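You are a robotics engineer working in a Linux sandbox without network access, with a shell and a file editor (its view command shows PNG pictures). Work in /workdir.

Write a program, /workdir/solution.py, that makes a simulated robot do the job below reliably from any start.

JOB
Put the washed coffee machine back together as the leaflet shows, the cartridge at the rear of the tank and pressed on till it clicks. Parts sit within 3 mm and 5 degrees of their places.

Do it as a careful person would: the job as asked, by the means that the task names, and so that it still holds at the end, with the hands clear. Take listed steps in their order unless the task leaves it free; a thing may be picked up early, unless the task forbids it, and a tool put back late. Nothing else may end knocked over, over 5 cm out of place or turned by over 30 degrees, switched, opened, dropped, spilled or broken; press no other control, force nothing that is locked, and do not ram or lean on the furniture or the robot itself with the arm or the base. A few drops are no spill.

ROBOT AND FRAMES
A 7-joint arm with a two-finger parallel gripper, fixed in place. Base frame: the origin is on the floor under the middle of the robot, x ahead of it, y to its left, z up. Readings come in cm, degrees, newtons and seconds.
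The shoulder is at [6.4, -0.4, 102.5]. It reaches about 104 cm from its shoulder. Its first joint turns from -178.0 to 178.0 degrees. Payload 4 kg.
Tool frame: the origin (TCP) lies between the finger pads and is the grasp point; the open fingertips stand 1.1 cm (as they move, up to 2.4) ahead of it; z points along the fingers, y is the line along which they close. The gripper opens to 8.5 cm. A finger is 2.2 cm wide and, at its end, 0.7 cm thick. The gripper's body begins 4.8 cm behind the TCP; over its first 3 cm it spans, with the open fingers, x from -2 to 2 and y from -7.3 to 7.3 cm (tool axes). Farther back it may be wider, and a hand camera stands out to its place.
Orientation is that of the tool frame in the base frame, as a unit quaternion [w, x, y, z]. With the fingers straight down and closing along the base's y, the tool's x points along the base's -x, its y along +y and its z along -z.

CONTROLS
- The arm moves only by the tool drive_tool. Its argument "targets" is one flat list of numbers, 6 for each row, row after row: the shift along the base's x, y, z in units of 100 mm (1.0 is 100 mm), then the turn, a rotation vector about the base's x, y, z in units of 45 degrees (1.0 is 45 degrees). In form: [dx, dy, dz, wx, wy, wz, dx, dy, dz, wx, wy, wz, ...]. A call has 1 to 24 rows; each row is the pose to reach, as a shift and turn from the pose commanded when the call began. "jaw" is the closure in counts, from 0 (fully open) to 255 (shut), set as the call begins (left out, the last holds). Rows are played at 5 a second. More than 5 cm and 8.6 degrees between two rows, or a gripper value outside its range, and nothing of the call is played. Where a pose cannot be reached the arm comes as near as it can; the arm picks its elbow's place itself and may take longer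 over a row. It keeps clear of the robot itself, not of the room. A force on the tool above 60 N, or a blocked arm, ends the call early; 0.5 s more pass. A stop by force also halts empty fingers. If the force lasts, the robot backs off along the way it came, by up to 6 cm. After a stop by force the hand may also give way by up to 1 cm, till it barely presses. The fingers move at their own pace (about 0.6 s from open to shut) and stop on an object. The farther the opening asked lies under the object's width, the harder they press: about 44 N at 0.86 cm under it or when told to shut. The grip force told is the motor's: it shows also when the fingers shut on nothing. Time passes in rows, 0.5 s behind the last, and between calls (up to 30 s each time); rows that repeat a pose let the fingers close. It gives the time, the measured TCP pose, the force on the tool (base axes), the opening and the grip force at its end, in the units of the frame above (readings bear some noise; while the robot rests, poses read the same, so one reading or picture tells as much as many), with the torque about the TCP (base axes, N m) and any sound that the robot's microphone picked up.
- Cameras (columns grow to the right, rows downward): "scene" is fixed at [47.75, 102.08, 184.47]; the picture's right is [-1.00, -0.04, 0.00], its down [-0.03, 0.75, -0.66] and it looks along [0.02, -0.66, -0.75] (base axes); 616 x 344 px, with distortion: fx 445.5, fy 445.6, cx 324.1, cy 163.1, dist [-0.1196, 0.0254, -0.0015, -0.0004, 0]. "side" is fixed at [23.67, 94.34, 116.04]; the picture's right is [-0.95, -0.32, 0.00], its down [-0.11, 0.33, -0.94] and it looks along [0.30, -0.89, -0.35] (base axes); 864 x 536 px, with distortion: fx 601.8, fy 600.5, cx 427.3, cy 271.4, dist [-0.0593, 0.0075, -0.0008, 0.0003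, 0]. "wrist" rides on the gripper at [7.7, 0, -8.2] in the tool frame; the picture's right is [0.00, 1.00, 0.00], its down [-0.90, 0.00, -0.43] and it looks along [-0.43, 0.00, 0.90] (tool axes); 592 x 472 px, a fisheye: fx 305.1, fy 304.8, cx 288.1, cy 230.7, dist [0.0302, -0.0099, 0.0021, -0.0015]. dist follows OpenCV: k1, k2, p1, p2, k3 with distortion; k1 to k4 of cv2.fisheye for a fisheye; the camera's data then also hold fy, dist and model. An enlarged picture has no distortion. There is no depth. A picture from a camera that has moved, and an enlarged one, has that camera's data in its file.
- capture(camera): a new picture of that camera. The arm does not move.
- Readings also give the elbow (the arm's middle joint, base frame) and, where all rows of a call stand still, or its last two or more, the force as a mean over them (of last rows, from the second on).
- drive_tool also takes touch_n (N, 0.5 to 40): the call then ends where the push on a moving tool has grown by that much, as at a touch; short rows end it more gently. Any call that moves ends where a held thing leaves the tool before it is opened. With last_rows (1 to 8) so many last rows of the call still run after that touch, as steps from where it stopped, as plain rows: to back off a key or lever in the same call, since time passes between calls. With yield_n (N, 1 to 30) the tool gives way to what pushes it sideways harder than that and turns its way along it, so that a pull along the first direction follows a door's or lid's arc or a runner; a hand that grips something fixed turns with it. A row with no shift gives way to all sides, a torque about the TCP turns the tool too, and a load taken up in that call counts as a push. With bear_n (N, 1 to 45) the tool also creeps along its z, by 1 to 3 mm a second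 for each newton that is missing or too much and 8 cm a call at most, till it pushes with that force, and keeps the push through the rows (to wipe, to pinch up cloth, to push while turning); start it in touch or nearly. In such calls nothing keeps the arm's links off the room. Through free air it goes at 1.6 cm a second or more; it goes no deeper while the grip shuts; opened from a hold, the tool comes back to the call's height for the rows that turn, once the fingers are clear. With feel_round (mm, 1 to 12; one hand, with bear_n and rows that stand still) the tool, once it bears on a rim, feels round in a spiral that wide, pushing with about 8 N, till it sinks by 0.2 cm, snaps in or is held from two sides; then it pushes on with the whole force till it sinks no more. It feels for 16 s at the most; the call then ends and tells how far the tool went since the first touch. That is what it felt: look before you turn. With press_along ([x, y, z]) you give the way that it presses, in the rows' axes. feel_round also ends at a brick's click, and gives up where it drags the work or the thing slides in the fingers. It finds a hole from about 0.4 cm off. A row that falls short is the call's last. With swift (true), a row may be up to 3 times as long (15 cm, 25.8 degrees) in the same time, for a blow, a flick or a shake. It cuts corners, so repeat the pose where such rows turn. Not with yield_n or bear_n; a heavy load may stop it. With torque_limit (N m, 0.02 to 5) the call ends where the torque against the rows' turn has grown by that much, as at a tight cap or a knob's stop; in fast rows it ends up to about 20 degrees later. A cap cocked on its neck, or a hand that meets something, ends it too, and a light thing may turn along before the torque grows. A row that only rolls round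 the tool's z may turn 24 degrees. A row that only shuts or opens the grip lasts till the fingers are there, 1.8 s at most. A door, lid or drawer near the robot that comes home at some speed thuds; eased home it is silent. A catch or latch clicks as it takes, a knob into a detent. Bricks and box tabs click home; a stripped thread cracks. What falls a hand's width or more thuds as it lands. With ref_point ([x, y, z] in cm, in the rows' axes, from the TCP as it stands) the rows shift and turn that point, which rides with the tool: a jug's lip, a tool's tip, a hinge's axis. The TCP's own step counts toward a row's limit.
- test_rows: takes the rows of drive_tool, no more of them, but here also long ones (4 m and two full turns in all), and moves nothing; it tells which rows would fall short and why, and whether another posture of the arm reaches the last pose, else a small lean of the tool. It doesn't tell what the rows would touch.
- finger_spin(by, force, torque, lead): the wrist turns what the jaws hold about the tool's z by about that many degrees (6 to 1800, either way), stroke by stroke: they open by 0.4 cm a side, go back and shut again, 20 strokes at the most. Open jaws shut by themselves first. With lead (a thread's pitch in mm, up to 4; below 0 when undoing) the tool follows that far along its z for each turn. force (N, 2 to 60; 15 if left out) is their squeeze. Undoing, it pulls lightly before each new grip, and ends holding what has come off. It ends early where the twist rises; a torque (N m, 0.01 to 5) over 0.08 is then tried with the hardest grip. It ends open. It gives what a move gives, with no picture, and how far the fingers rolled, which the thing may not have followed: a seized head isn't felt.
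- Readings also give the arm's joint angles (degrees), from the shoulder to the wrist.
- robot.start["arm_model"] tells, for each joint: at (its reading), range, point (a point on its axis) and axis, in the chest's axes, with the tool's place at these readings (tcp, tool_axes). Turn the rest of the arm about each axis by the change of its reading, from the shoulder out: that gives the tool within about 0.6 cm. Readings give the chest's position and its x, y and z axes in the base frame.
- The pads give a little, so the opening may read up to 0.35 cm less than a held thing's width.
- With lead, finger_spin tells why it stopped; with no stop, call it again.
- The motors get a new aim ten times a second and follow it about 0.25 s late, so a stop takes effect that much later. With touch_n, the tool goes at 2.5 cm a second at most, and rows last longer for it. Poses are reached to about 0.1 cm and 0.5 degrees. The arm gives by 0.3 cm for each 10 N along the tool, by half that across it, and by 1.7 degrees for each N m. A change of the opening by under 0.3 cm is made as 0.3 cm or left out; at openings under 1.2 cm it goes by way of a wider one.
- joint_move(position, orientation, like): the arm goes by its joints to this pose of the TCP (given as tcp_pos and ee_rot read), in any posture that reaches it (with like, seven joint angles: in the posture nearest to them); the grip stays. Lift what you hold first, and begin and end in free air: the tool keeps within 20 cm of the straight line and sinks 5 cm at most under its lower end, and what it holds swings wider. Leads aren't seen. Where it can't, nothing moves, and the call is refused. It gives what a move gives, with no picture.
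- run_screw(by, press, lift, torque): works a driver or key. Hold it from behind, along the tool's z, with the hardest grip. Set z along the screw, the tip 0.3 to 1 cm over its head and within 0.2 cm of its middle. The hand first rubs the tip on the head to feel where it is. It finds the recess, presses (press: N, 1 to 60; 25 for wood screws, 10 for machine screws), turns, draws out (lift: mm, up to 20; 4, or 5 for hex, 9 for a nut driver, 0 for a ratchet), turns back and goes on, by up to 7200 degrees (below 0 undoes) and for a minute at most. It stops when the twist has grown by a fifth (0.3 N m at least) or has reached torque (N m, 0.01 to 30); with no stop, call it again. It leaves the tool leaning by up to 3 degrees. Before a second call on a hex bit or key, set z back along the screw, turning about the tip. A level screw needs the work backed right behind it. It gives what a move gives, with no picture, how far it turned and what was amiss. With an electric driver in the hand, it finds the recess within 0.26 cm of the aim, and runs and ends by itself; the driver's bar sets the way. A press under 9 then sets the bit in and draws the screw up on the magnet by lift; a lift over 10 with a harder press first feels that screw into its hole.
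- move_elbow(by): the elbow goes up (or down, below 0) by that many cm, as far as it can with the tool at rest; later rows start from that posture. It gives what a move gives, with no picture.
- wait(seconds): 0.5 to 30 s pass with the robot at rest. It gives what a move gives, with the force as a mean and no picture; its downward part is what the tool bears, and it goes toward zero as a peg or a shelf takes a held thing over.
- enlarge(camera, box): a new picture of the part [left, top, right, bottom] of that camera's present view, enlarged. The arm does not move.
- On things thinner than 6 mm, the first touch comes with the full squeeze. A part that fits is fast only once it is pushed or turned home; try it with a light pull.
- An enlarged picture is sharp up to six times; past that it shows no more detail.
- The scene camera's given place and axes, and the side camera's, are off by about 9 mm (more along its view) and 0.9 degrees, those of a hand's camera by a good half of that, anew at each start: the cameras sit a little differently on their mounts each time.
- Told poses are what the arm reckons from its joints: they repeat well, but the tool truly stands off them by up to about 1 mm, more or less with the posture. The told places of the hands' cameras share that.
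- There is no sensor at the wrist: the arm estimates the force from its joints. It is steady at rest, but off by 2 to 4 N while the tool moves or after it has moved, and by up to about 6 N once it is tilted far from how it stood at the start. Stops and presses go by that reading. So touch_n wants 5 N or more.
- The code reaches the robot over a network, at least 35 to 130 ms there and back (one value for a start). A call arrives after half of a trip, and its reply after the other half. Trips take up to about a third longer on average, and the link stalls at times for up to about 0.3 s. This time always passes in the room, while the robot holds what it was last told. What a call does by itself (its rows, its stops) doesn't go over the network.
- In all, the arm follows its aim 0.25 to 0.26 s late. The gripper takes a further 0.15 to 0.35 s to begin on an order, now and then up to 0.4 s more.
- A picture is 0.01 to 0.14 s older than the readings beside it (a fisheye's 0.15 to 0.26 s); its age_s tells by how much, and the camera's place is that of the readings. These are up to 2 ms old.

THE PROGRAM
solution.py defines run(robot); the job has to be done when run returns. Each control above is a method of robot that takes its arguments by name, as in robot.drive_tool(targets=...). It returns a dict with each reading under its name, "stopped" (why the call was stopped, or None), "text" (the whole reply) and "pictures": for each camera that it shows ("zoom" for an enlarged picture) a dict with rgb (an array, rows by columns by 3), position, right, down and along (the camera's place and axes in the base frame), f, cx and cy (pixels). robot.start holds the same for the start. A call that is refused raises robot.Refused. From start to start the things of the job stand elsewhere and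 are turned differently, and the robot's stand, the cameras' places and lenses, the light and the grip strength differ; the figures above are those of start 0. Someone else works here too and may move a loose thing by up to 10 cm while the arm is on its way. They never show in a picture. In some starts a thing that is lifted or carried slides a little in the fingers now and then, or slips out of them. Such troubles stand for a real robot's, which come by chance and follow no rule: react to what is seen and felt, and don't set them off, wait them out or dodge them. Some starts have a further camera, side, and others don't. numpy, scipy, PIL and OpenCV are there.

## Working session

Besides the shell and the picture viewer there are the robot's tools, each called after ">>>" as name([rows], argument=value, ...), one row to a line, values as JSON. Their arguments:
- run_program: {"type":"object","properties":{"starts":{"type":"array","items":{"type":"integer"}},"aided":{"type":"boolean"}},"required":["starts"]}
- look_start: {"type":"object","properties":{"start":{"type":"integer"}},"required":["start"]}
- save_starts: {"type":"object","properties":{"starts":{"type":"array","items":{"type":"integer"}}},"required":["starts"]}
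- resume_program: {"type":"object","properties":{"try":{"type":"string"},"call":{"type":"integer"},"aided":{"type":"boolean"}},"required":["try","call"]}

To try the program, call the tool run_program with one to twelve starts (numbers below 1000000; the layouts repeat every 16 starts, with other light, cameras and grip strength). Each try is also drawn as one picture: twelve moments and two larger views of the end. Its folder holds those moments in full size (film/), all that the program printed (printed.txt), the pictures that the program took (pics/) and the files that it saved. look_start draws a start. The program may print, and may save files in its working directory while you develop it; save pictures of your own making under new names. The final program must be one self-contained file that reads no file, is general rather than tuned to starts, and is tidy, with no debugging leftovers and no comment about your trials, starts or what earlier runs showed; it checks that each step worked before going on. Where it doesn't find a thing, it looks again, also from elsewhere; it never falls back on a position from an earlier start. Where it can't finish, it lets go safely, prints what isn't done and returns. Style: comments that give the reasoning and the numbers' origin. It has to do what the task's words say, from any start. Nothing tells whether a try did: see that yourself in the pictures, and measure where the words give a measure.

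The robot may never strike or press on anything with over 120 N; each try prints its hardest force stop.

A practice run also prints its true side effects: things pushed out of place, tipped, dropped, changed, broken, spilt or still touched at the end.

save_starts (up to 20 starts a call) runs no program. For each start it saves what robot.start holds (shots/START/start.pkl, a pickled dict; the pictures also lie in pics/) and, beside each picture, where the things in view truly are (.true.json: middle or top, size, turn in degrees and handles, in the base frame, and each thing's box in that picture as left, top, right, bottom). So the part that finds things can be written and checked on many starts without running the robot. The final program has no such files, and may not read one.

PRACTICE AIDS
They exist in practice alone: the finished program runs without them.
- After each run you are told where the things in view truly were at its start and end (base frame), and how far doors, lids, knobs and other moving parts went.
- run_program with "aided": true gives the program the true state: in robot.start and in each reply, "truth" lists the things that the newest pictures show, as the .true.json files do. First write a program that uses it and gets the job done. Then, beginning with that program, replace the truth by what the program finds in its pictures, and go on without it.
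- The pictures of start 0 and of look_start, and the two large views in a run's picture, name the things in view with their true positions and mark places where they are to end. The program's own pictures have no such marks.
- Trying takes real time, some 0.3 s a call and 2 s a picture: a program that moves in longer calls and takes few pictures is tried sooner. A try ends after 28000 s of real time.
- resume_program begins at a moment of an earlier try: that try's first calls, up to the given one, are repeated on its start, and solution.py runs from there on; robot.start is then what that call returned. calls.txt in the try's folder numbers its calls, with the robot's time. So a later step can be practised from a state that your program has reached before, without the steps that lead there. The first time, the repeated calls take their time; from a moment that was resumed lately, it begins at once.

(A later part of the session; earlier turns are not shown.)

View /workdir/tmp/scene0.png

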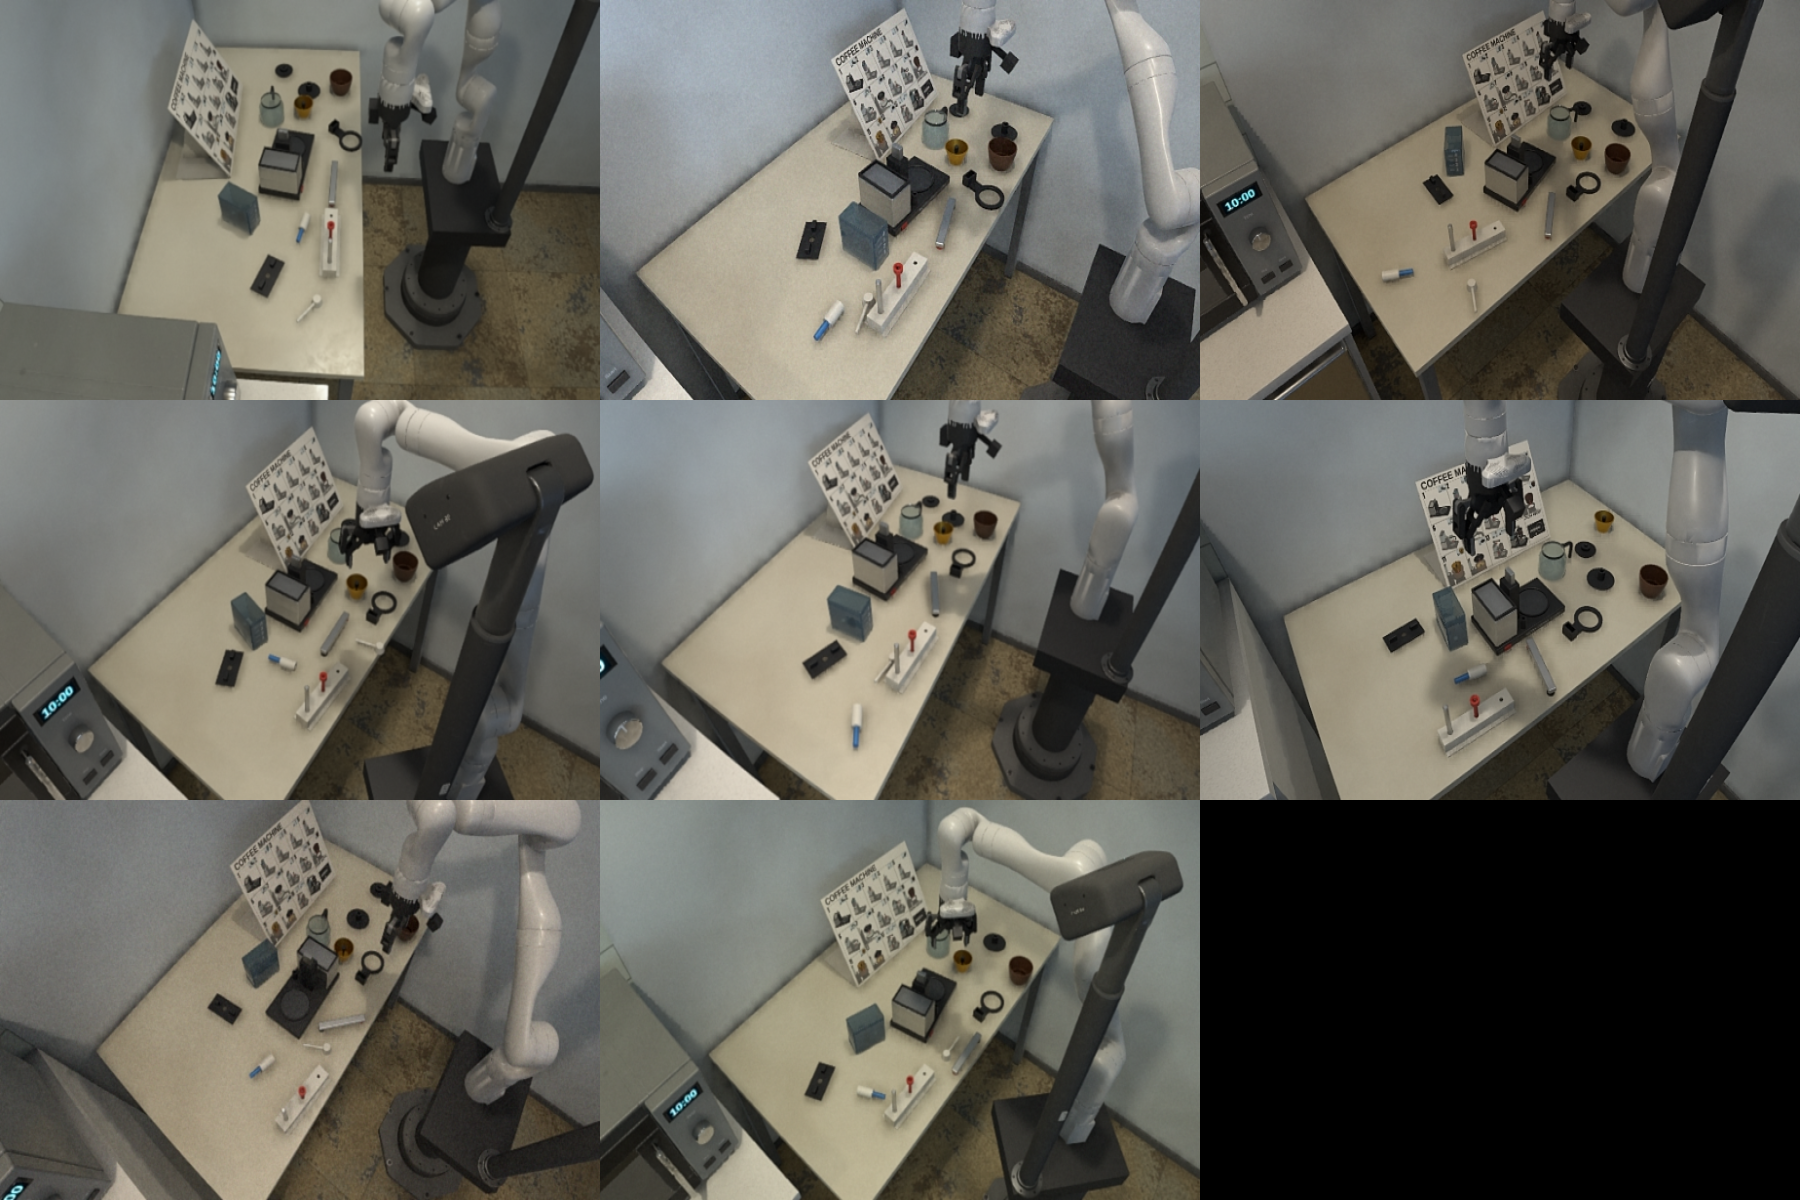

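View /workdir/tmp/scene1.png

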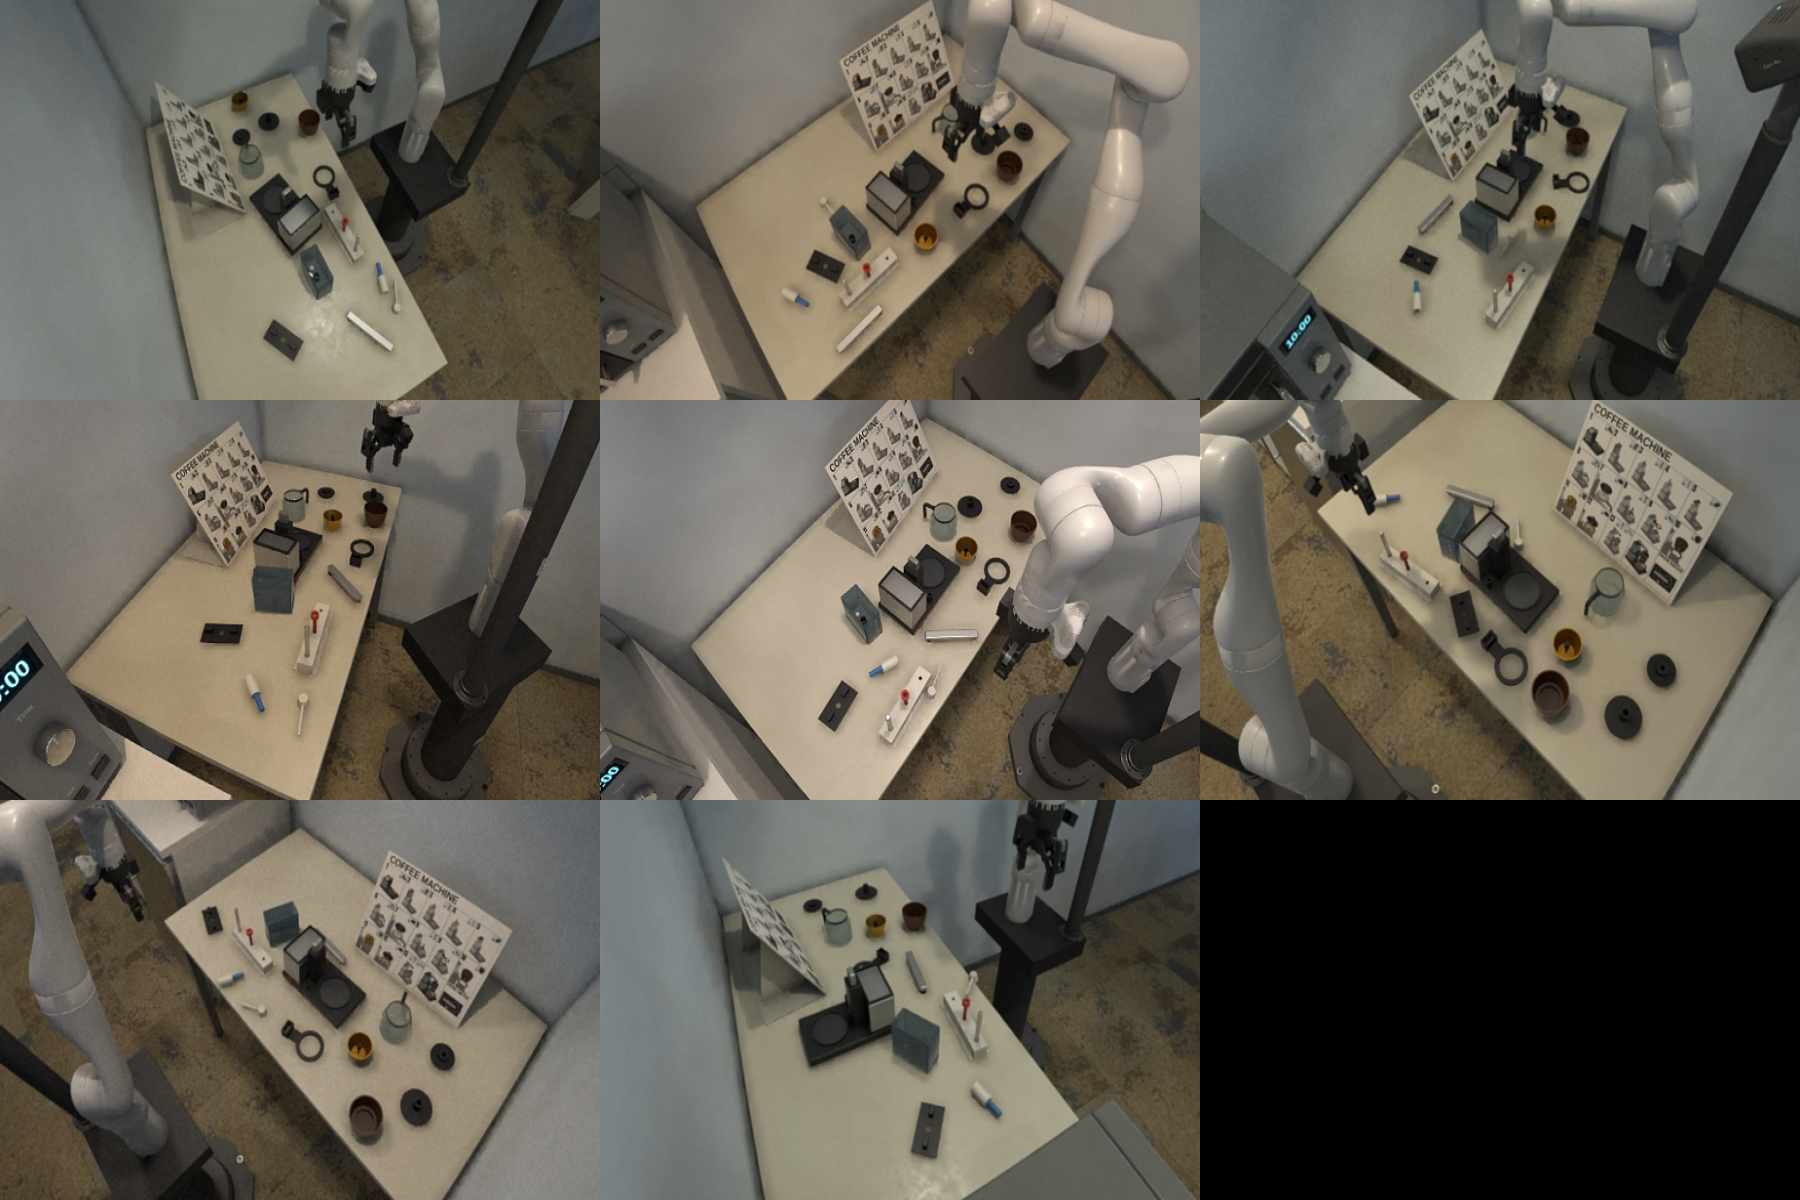

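```bash
cd /workdir; cat > base.py <<'E'
import numpy as np, cv2, time
from scipy.spatial.transform import Rotation as Rot
from PIL import Image

def q2R(q): return Rot.from_quat([q[1],q[2],q[3],q[0]]).as_matrix()
def R2q(R):
    x,y,z,w=Rot.from_matrix(R).as_quat(); return [float(w),float(x),float(y),float(z)]
def rz(a): return Rot.from_euler('z',a,degrees=True).as_matrix()
def ry(a): return Rot.from_euler('y',a,degrees=True).as_matrix()
def rx(a): return Rot.from_euler('x',a,degrees=True).as_matrix()
DOWN=np.diag([-1.,1.,-1.])
CAM_P=np.array([7.7,0,-8.2]); CAM_R=np.array([[0,1,0],[-0.9027,0,-0.4304],[-0.4304,0,0.9027]]).T
class Arm:
    def __init__(s,robot):
        s.r=robot; s.last=robot.start
        s.p=np.array(robot.start['tcp_pos'],float); s.R=q2R(robot.start['ee_rot'])
    def go(s,p,R=None,step=4.5,astep=8,**kw):
        p=np.array(p,float); R=s.R if R is None else R
        while True:
            d=p-s.p; w=Rot.from_matrix(R@s.R.T).as_rotvec(degrees=True)
            n=max(1,int(np.ceil(max(np.linalg.norm(d)/step,np.linalg.norm(w)/astep))))
            m=min(n,24)
            rows=[np.r_[d*(i+1)/n/10,w*(i+1)/n/45] for i in range(m)]
            s.last=s.r.drive_tool(targets=[float(v) for v in np.concatenate(rows)],**kw)
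            if s.last['stopped']:
                print('stopped',s.last['stopped'],s.last['tcp_pos'])
                s.p=np.array(s.last['tcp_pos'],float); s.R=q2R(s.last['ee_rot']); return s.last
            s.p=s.p+d*m/n; s.R=Rot.from_rotvec(w*m/n,degrees=True).as_matrix()@s.R
            if m==n: return s.last
def look_pose(target,dist,az,el):
    """camera looks at target from dist, heading az, depression el"""
    a=np.array([np.cos(np.radians(az))*np.cos(np.radians(el)),np.sin(np.radians(az))*np.cos(np.radians(el)),-np.sin(np.radians(el))])
    right=np.array([-np.sin(np.radians(az)),np.cos(np.radians(az)),0])
    down=np.cross(a,right)
    Rc=np.array([right,down,a]).T
    R=Rc@CAM_R.T
    R=Rot.from_matrix(R).as_matrix()
    return np.array(target)-a*dist-R@CAM_P,R
E
cat > explore1.py <<'E'
def run(robot):
    A=Arm(robot)
    T={t['name']:t for t in robot.start['truth']} if isinstance(robot.start['truth'],list) else robot.start['truth']
    print(robot.start['truth'])
    p,R=look_pose([82.5,-21.2,87.3],36,4,36)
    print(p,R)
    r=A.go(p,R)
    print(r['text']); print(r.keys(), r['pictures'].keys())
    r=robot.capture(camera='wrist'); print(r['text'])
    for box in ([140,110,440,350],[140,110,300,240],[280,110,440,240],[140,220,300,350],[280,220,440,350]):
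        r=robot.enlarge(camera='wrist',box=box); print(r['text'],{k:(v if k!='rgb' else v.shape) for k,v in r['pictures']['zoom'].items()})
E
cat base.py explore1.py > solution.py
```

```text
(no output)
```

>>> run_program(starts=[2], aided=true)

```text
start 2: the program ran to its end; ended at 2 s after 7 calls; force stops 0; side effects: none; picture: runs/002_start2/film.png
truly, at the start (base frame, cm): coffee machine middle [55.3, 1.0, 82.5], turned -75.0 degrees; water tank middle [75.4, 14.0, 79.0], turned -128.0 degrees; riser pipe middle [46.8, 35.7, 80.2], turned -102.0 degrees; tank lid middle [70.0, 25.4, 75.2], turned -94.0 degrees; coffee jug middle [60.9, -26.1, 78.0], turned -105.0 degrees; jug lid middle [63.7, -40.3, 75.1], turned -98.0 degrees; mixing tube middle [45.4, 28.8, 78.6], turned -102.0 degrees; basket bracket middle [38.0, -12.1, 75.4], turned -90.0 degrees; filter basket middle [36.0, -26.7, 77.0], turned 63.0 degrees; mesh filter middle [48.2, -21.9, 76.3], turned -85.0 degrees; basket lid middle [45.7, -44.0, 75.8], turned 172.0 degrees; outlet arm middle [37.3, 5.0, 75.2], turned 130.0 degrees; coffee scoop middle [33.7, 38.7, 74.9], turned 60.0 degrees; filter cartridge middle [52.8, 51.3, 75.3], turned -121.0 degrees; leaflet middle [82.5, -21.2, 87.3], turned -86.0 degrees
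truly, at the end (base frame, cm): coffee machine middle [55.3, 1.0, 82.5], turned -75.0 degrees; water tank middle [75.4, 14.0, 79.0], turned -128.0 degrees; riser pipe middle [46.8, 35.7, 80.2], turned -102.0 degrees; tank lid middle [70.0, 25.4, 75.2], turned -94.0 degrees; coffee jug middle [60.9, -26.1, 78.0], turned -105.0 degrees; jug lid middle [63.7, -40.3, 75.1], turned -98.0 degrees; mixing tube middle [45.4, 28.8, 78.6], turned -102.0 degrees; basket bracket middle [38.0, -12.1, 75.4], turned -90.0 degrees; filter basket middle [36.0, -26.7, 77.0], turned 63.0 degrees; mesh filter middle [48.2, -21.9, 76.3], turned -85.0 degrees; basket lid middle [45.7, -44.0, 75.8], turned 172.0 degrees; outlet arm middle [37.3, 5.0, 75.2], turned 130.0 degrees; coffee scoop middle [33.7, 38.7, 74.9], turned 60.0 degrees; filter cartridge middle [52.8, 51.3, 75.3], turned -121.0 degrees; leaflet middle [82.5, -21.2, 87.3], turned -86.0 degrees
ize': [42.0, 19.3, 26.5], 'yaw': -86.0, 'tilt': 0, 'foot_top_z': [74.0, 100.5]}]
[ 64.10044013 -22.48662256 104.92968948] [[-8.76605115e-01 -6.97564737e-02  4.76127617e-01]
 [-6.12982010e-02  9.97564050e-01  3.32940863e-02]
 [-4.77290272e-01 -2.77555756e-17 -8.78745695e-01]]
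time_s: 1.6
tcp_pos: [64.04, -22.57, 104.97]
ee_rot: [0.244, -0.032, 0.969, 0.009]
contact_force: [-2.3, -0.4, -2.3]
wrist_torque: [0.22, -0.33, -0.02]
gripper_width: 8.53
grip_force: 0.1
joint angles: [-13.2, 27.7, 25.1, 78.2, -34.0, 57.2, -128.7]
elbow: [25.09, -5.11, 139.59]
joints allow a turn about the tool's z of: [50.0, -360.0]
chest position: [0.0, -0.0, 102.48]
chest axes: [[1.0, 0.0, 0.0], [0.0, 1.0, 0.0], [0.0, 0.0, 1.0]]
dict_keys(['stopped', 'text', 'time_s', 'tcp_pos', 'ee_rot', 'contact_force', 'wrist_torque', 'gripper_width', 'grip_force', 'joint angles', 'elbow', "joints allow a turn about the tool's z of", 'chest position', 'chest axes', 'truth', 'pictures']) dict_keys([])
taken
1.73 times; it has an f, cx and cy of its own {'position': array([ 53.52, -23.38, 108.46]), 'right': array([-6.580e-02,  9.978e-01, -2.000e-04]), 'down': array([0.5894, 0.0391, 0.8069]), 'along': array([ 0.8052,  0.0529, -0.5906]), 'f': 527.1, 'cx': 291.3, 'cy': 297.4, 'age_s': 0.182, 'rgb': (592, 592, 3)}
3.27 times; it has an f, cx and cy of its own {'position': array([ 53.55, -23.31, 108.46]), 'right': array([-6.600e-02,  9.978e-01, -5.000e-04]), 'down': array([0.5891, 0.0394, 0.8071]), 'along': array([ 0.8053,  0.053 , -0.5904]), 'f': 996.3, 'cx': 550.9, 'cy': 504.1, 'age_s': 0.192, 'rgb': (592, 592, 3)}
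3.25 times; it has an f, cx and cy of its own {'position': array([ 53.56, -23.3 , 108.46]), 'right': array([-6.610e-02,  9.978e-01, -9.000e-04]), 'down': array([0.5889, 0.0397, 0.8072]), 'along': array([ 0.8054,  0.0529, -0.5903]), 'f': 990.3, 'cx': 27.2, 'cy': 504.0, 'age_s': 0.191, 'rgb': (592, 592, 3)}
3.27 times; it has an f, cx and cy of its own {'position': array([ 53.57, -23.29, 108.45]), 'right': array([-0.0662,  0.9978, -0.0011]), 'down': array([0.5889, 0.0399, 0.8073]), 'along': array([ 0.8055,  0.0529, -0.5902]), 'f': 997.0, 'cx': 550.8, 'cy': 92.7, 'age_s': 0.168, 'rgb': (592, 592, 3)}
3.25 times; it has an f, cx and cy of its own {'position': array([ 53.56, -23.29, 108.45]), 'right': array([-0.0661,  0.9978, -0.0012]), 'down': array([0.5888, 0.04  , 0.8073]), 'along': array([ 0.8055,  0.0528, -0.5902]), 'f': 991.8, 'cx': 27.3, 'cy': 92.6, 'age_s': 0.178, 'rgb': (592, 592, 3)}
```

```bash
cd /workdir; ls -R runs/002_start2; cat runs/002_start2/calls.txt; head -c 1500 runs/002_start2/printed.txt
```

```text
runs/002_start2:
calls.txt
film
film.png
pics
printed.txt
solution.py

runs/002_start2/film:
00_0s.png
01_0s.png
02_0s.png
03_0s.png
04_0s.png
05_0s.png
06_2s.png
07_2s.png
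08_2s.png
09_2s.png
10_2s.png
11_2s.png

runs/002_start2/pics:
000_scene.json
000_scene.png
000_side.json
000_side.png
000_wrist.json
000_wrist.png
002_wrist.json
002_wrist.png
003_zoom.json
003_zoom.png
004_zoom.json
004_zoom.png
005_zoom.json
005_zoom.png
006_zoom.json
006_zoom.png
007_zoom.json
007_zoom.png
1 1.6 s drive_tool
2 1.7 s capture
3 1.8 s enlarge
4 1.9 s enlarge
5 2.0 s enlarge
6 2.1 s enlarge
7 2.2 s enlarge
[{'name': 'coffee machine', 'centre': [55.3, 1.0, 82.5], 'size': [25.0, 14.0, 17.0], 'yaw': -75.0, 'tilt': 0, 'foot_top_z': [74.0, 91.0]}, {'name': 'water tank', 'centre': [75.4, 14.0, 79.0], 'size': [5.8, 11.0, 10.0], 'yaw': -128.0, 'tilt': 0, 'foot_top_z': [74.0, 84.0]}, {'name': 'riser pipe', 'centre': [46.8, 35.7, 80.2], 'size': [1.2, 1.2, 11.7], 'yaw': -102.0, 'tilt': 0, 'foot_top_z': [74.4, 86.1]}, {'name': 'tank lid', 'centre': [70.0, 25.4, 75.2], 'size': [5.8, 11.0, 2.5], 'yaw': -94.0, 'tilt': 0, 'foot_top_z': [74.0, 76.5]}, {'name': 'coffee jug', 'centre': [60.9, -26.1, 78.0], 'size': [13.1, 9.2, 8.0], 'yaw': -105.0, 'tilt': 0, 'foot_top_z': [74.0, 82.0]}, {'name': 'jug lid', 'centre': [63.7, -40.3, 75.1], 'size': [7.6, 7.4, 2.2], 'yaw': -98.0, 'tilt': 0, 'foot_top_z': [74.0, 76.2]}, {'name': 'mixing tube', 'centre': [45.4, 28.8, 78.6], 'size': [2.2, 2.1, 8.5], 'yaw': -102.0, 'tilt': 0, 'foot_top_z': [74.4, 82.9]}, {'name': 'basket bracket', 'centre': [38.0, -12.1, 75.4], 'size': [13.4, 8.6, 2.8], 'yaw': -90.0, 'tilt': 0, 'foot_top_z': [74.0, 76.8]}, {'name': 'filter basket', 'centre': [36.0, -26.7, 77.0], 'size': [9.0, 9.0, 6.0], 'yaw': 63.0, 'tilt': 0, 'foot_top_z': [74.0, 80.0]}, {'name': 'mesh filter', 'centre': [48.2, -21.9, 76.3], 'size': [7.3, 7.3, 4.7], 'yaw': -85.0, 'tilt': 0, 'foot_top_z': [74.0, 78.7]}, {'name': 'basket lid', 'centre':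 [45.7, -44.0, 75.8], 'size': [9.2, 9.2, 3.7], 'yaw': 172.0, 'tilt': 0, 'foot_top_z': [74.0, 77.7]}, {'name': 'outlet arm',
```

View /workdir/runs/002_start2/film.png

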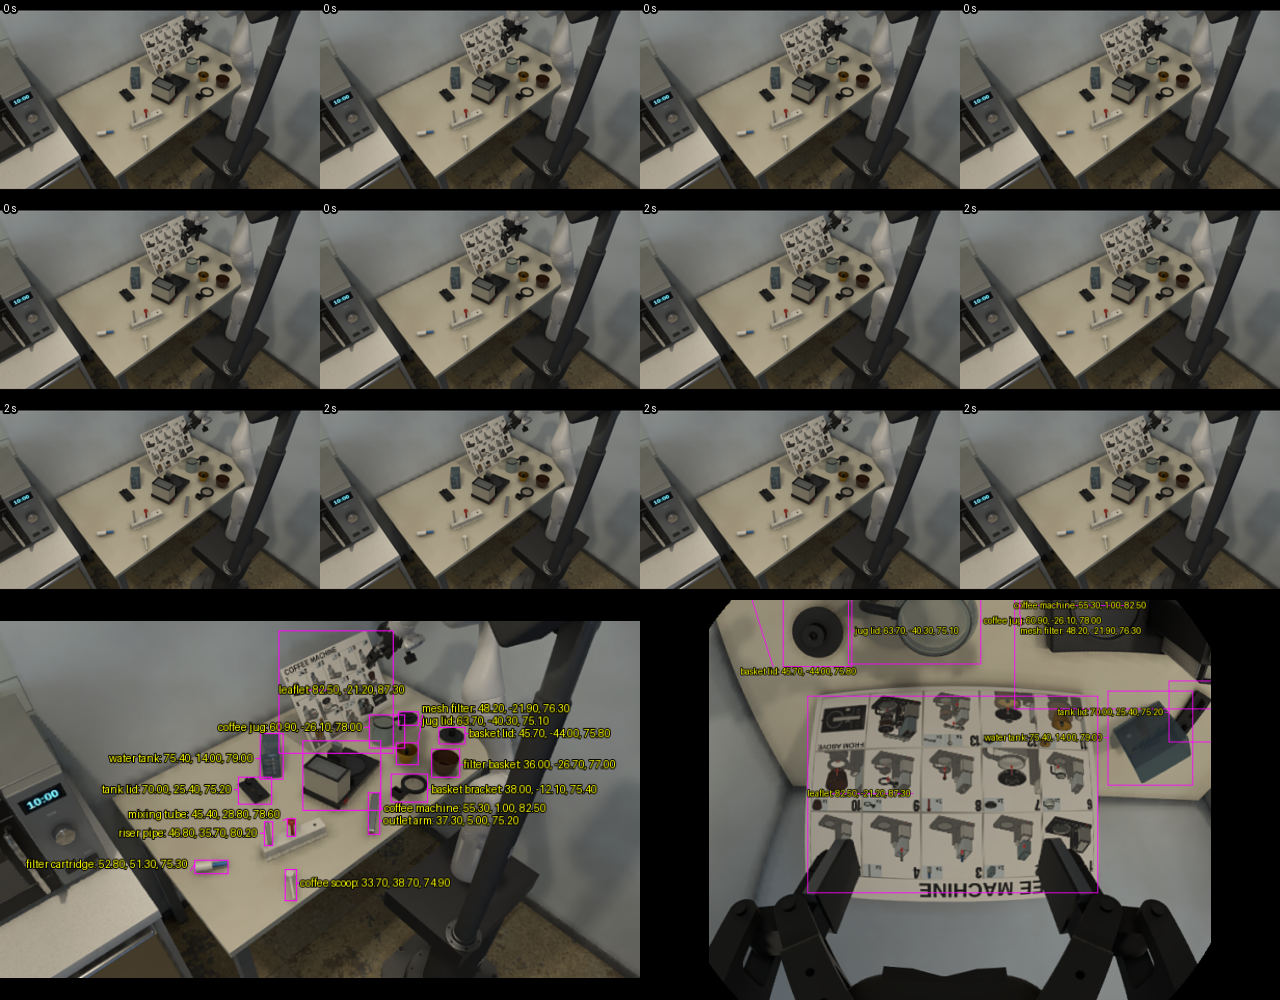

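```bash
cd /workdir; python3 -c "
from PIL import Image
import numpy as np
L=lambda n: np.array(Image.open(f'runs/002_start2/pics/{n:03d}_zoom.png').convert('RGB').rotate(180))
im=np.vstack([np.hstack([L(7),L(6)]),np.hstack([L(5),L(4)])])
Image.fromarray(im).resize((1600,1600),Image.LANCZOS).save('tmp/a.png')"
```

```text
(no output)
```

View /workdir/tmp/a.png

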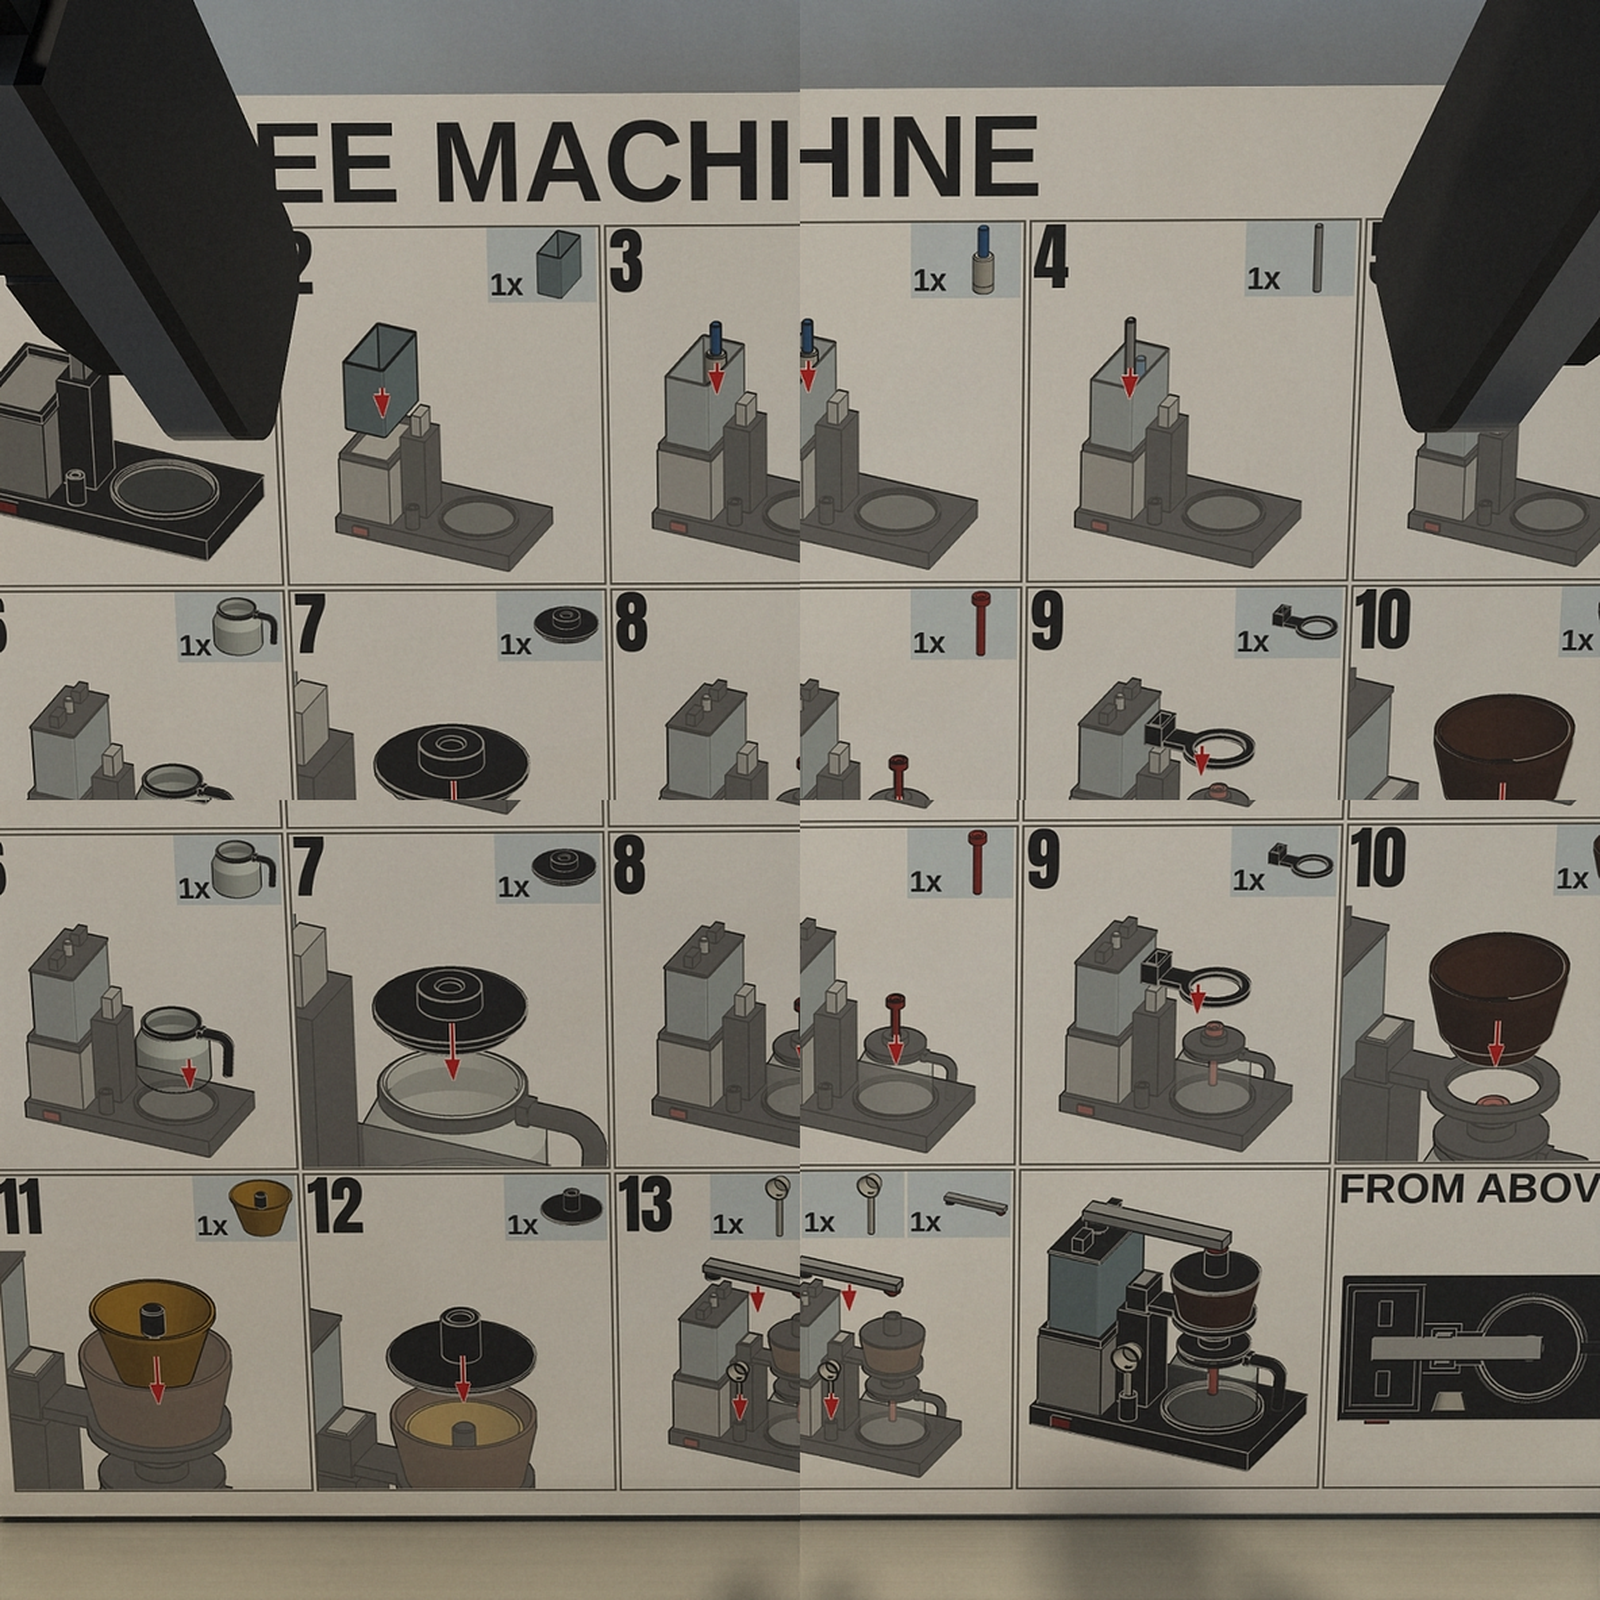

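```bash
cd /workdir; cat >> base.py <<'E'
def proj_fish(pic,P):
    d=np.array(P,float)-pic['position']; v=np.array([d@pic['right'],d@pic['down'],d@pic['along']])
    r=np.hypot(v[0],v[1]); th=np.arctan2(r,v[2]); k=pic['dist']
    td=th*(1+k[0]*th**2+k[1]*th**4+k[2]*th**6+k[3]*th**8)
    return np.array([pic['cx']+pic['f']*td*v[0]/max(r,1e-9),pic['cy']+pic['fy']*td*v[1]/max(r,1e-9)])
def cam_now(robot,A):
    w=dict(robot.start['pictures']['wrist']); R=q2R(A.last['ee_rot']); Rc=R@CAM_R
    w.update(position=np.array(A.last['tcp_pos'])+R@CAM_P,right=Rc[:,0],down=Rc[:,1],along=Rc[:,2]); return w
def zoom_at(robot,A,P,rad):
    w=cam_now(robot,A); c=proj_fish(w,P); h=w['f']*rad/np.linalg.norm(np.array(P)-w['position'])
    h=max(h,20)
    return robot.enlarge(camera='wrist',box=[int(c[0]-h),int(c[1]-h),int(c[0]+h),int(c[1]+h)])
E
cat > explore2.py <<'E'
def run(robot):
    A=Arm(robot)
    c=np.array([82.5,-21.2,87.3])
    u=rz(4)@np.array([0,-1,0]); v=rz(4)@np.array([19.3,0,26.5]); v/=np.linalg.norm(v)
    for (i,j) in [(0,0),(1,0),(2,0),(4,0),(4,2),(3,2),(2,2)]:
        P=c+u*(i-2)*8.1+v*(7.5-j*9.0)
        p,R=look_pose(P,25,4,36)
        A.go(p,R); A.last=robot.wait(seconds=0.6)
        zoom_at(robot,A,P,5.2)
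E
cat base.py explore2.py > solution.py
```

```text
(no output)
```

>>> run_program(starts=[2])

```text
start 2: the program ran to its end; ended at 20 s after 21 calls; force stops 0; side effects: none; picture: runs/003_start2/film.png
truly, at the start (base frame, cm): coffee machine middle [55.3, 1.0, 82.5], turned -75.0 degrees; water tank middle [75.4, 14.0, 79.0], turned -128.0 degrees; riser pipe middle [46.8, 35.7, 80.2], turned -102.0 degrees; tank lid middle [70.0, 25.4, 75.2], turned -94.0 degrees; coffee jug middle [60.9, -26.1, 78.0], turned -105.0 degrees; jug lid middle [63.7, -40.3, 75.1], turned -98.0 degrees; mixing tube middle [45.4, 28.8, 78.6], turned -102.0 degrees; basket bracket middle [38.0, -12.1, 75.4], turned -90.0 degrees; filter basket middle [36.0, -26.7, 77.0], turned 63.0 degrees; mesh filter middle [48.2, -21.9, 76.3], turned -85.0 degrees; basket lid middle [45.7, -44.0, 75.8], turned 172.0 degrees; outlet arm middle [37.3, 5.0, 75.2], turned 130.0 degrees; coffee scoop middle [33.7, 38.7, 74.9], turned 60.0 degrees; filter cartridge middle [52.8, 51.3, 75.3], turned -121.0 degrees; leaflet middle [82.5, -21.2, 87.3], turned -86.0 degrees
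truly, at the end (base frame, cm): coffee machine middle [55.3, 1.0, 82.5], turned -75.0 degrees; water tank middle [75.4, 14.0, 79.0], turned -128.0 degrees; riser pipe middle [46.8, 35.7, 80.2], turned -102.0 degrees; tank lid middle [70.0, 25.4, 75.2], turned -94.0 degrees; coffee jug middle [60.9, -26.1, 78.0], turned -105.0 degrees; jug lid middle [63.7, -40.3, 75.1], turned -98.0 degrees; mixing tube middle [45.4, 28.8, 78.6], turned -102.0 degrees; basket bracket middle [38.0, -12.1, 75.4], turned -90.0 degrees; filter basket middle [36.0, -26.7, 77.0], turned 63.0 degrees; mesh filter middle [48.2, -21.9, 76.3], turned -85.0 degrees; basket lid middle [45.7, -44.0, 75.8], turned 172.0 degrees; outlet arm middle [37.3, 5.0, 75.2], turned 130.0 degrees; coffee scoop middle [33.7, 38.7, 74.9], turned 60.0 degrees; filter cartridge middle [52.8, 51.3, 75.3], turned -121.0 degrees; leaflet middle [82.5, -21.2, 87.3], turned -86.0 degrees
```

```bash
cd /workdir; cat > mont.py <<'E'
import sys,glob,numpy as np
from PIL import Image,ImageDraw
def mont(files,out='tmp/a.png',cols=3,size=592,rot=0,gain=1.0,gamma=1.0):
    ims=[]
    for f in files:
        im=Image.open(f).convert('RGB').rotate(rot)
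        s=size/max(im.size); im=im.resize((int(im.size[0]*s),int(im.size[1]*s)),Image.LANCZOS)
        a=np.clip((np.array(im)/255.)**gamma*gain*255,0,255).astype(np.uint8); im=Image.fromarray(a)
        ImageDraw.Draw(im).text((3,3),f.split('/')[-1],fill=(255,0,255)); ims.append(im)
    h=max(i.size[1] for i in ims)
    W=Image.new('RGB',(size*min(cols,len(ims)),h*((len(ims)+cols-1)//cols)))
    for k,im in enumerate(ims): W.paste(im,(size*(k%cols),h*(k//cols)))
    W.save(out)
if __name__=='__main__':
    import argparse
    ap=argparse.ArgumentParser(); ap.add_argument('f',nargs='+'); ap.add_argument('-o',default='tmp/a.png'); ap.add_argument('-c',type=int,default=3); ap.add_argument('-s',type=int,default=592); ap.add_argument('-r',type=int,default=0); ap.add_argument('-g',type=float,default=1); ap.add_argument('-G',type=float,default=1)
    a=ap.parse_args(); mont(a.f,a.o,a.c,a.s,a.r,a.g,a.G)
E
python3 mont.py runs/003_start2/pics/*zoom.png -r 180 -G 0.7 -c 4 -s 480
```

```text
(no output)
```

View /workdir/tmp/a.png

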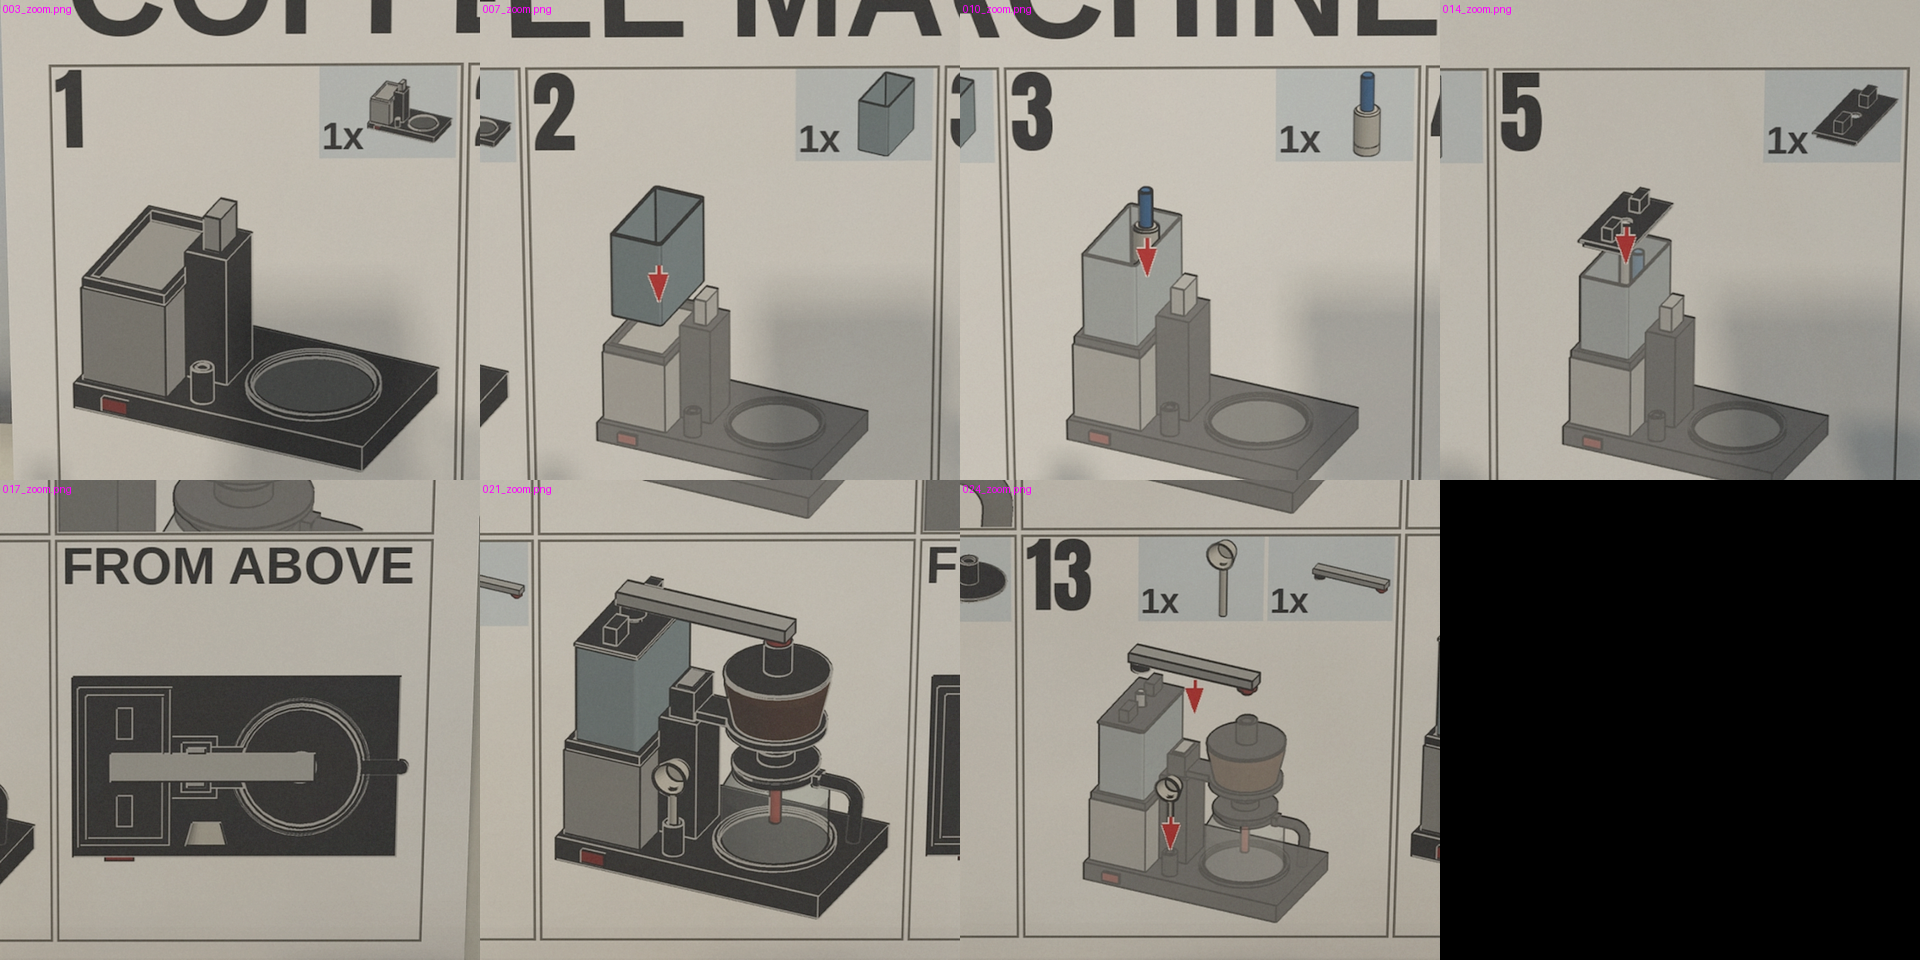

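```bash
cd /workdir; cat >> base.py <<'E'
def wrap(a): return (a+180)%360-180
def split(R):
    """R = tilt * rz(psi) * flip, where psi is the heading of the tool's x"""
    z=R[:,2]; ax=np.cross([0,0,-1.],z); s=np.linalg.norm(ax)
    tv=ax/s*np.arctan2(s,-z[2]) if s>1e-9 else np.zeros(3)
    F=Rot.from_rotvec(-tv).as_matrix()@R
    return np.degrees(tv),np.degrees(np.arctan2(F[1,0],F[0,0]))
def join(tv,psi): return Rot.from_rotvec(tv,degrees=True).as_matrix()@rz(psi)@np.diag([1.,-1,-1])
def azim(p): return np.degrees(np.arctan2(p[1],p[0]-6))
def play(A,poses,**kw):
    for i in range(0,len(poses),24):
        ch=poses[i:i+24]
        rows=[np.r_[(p-A.p)/10,Rot.from_matrix(R@A.R.T).as_rotvec(degrees=True)/45] for p,R in ch]
        A.last=A.r.drive_tool(targets=[float(v) for v in np.concatenate(rows)],**kw)
        if A.last['stopped']:
            print('stopped',A.last['stopped'],A.last['tcp_pos'],A.last['joint angles'])
            A.p=np.array(A.last['tcp_pos'],float); A.R=q2R(A.last['ee_rot']); return False
        A.p,A.R=ch[-1]
    return True
def travel(A,p,R,safe=104):
    p=np.array(p,float)
    t0,s0=split(A.R); t1,s1=split(R)
    q7=A.last['joint angles'][6]
    rel0=wrap(s0-azim(A.p))
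    if abs(rel0-q7)>180: rel0+=360*np.sign(q7-rel0)
    s0=azim(A.p)+rel0; s1=azim(p)+wrap(s1-azim(p))
    a=np.r_[A.p[:2],max(safe,A.p[2])]; b=np.r_[p[:2],max(safe,p[2])]
    poses=[]
    def seg(p0,p1,ta,tb,sa,sb):
        n=int(np.ceil(max(np.linalg.norm(p1-p0)/4.5,(np.linalg.norm(tb-ta)+abs(sb-sa))/8)))
        for i in range(1,n+1):
            u=i/n; poses.append((p0+(p1-p0)*u,join(ta+(tb-ta)*u,sa+(sb-sa)*u)))
    seg(A.p,a,t0,t0,s0,s0); seg(a,b,t0,t1,s0,s1); seg(b,p,t1,t1,s1,s1)
    poses+= [poses[-1]]*2
    ok=True
    for i in range(0,len(poses),18):
        ok=ok and play(A,poses[i:i+18])
    return ok
E
cat > explore3.py <<'E'
def run(robot):
    A=Arm(robot)
    T={t['name']:t for t in robot.start['truth']}
    print('q7',A.last['joint angles'],split(A.R),azim(A.p))
    k=0
    for n,rad,dist in [('coffee machine',15,32),('water tank',8,27),('tank lid',7,25),('filter cartridge',5.5,25),('riser pipe',7,28),('mixing tube',5.5,28),('coffee scoop',5.5,25),('outlet arm',9,25),('basket bracket',7.5,25),('filter basket',6,25),('mesh filter',5,25),('basket lid',5.5,25),('jug lid',4.5,25),('coffee jug',7.5,27)]:
        c=np.array(T[n]['centre']); a=azim(c)
        for az,el in [(a+90,88),(a+90,35),(a-90,40),(a+180,55)]:
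            d=dist if el>60 else dist+6
            if n in('water tank',) and az==a-90: pass
            p,R=look_pose(c,d,az,el)
            while min(p[2],(p+R@CAM_P)[2]-2)<(95 if np.linalg.norm(p[:2]-np.array(T['coffee machine']['centre'][:2]))<25 else 90) or (p[0]>68 and p[2]<105 and -50<p[1]<8):
                d+=1; p,R=look_pose(c,d,az,el)
            ok=travel(A,p,R,safe=106)
            A.last=robot.wait(seconds=0.5)
            print(n,round(az),el,d,ok,A.last['joint angles'],np.round(p-A.last['tcp_pos'],2),round(wrap(split(R)[1]-azim(p))))
            zoom_at(robot,A,c,rad)
E
cat base.py explore3.py > solution.py
```

```text
(no output)
```

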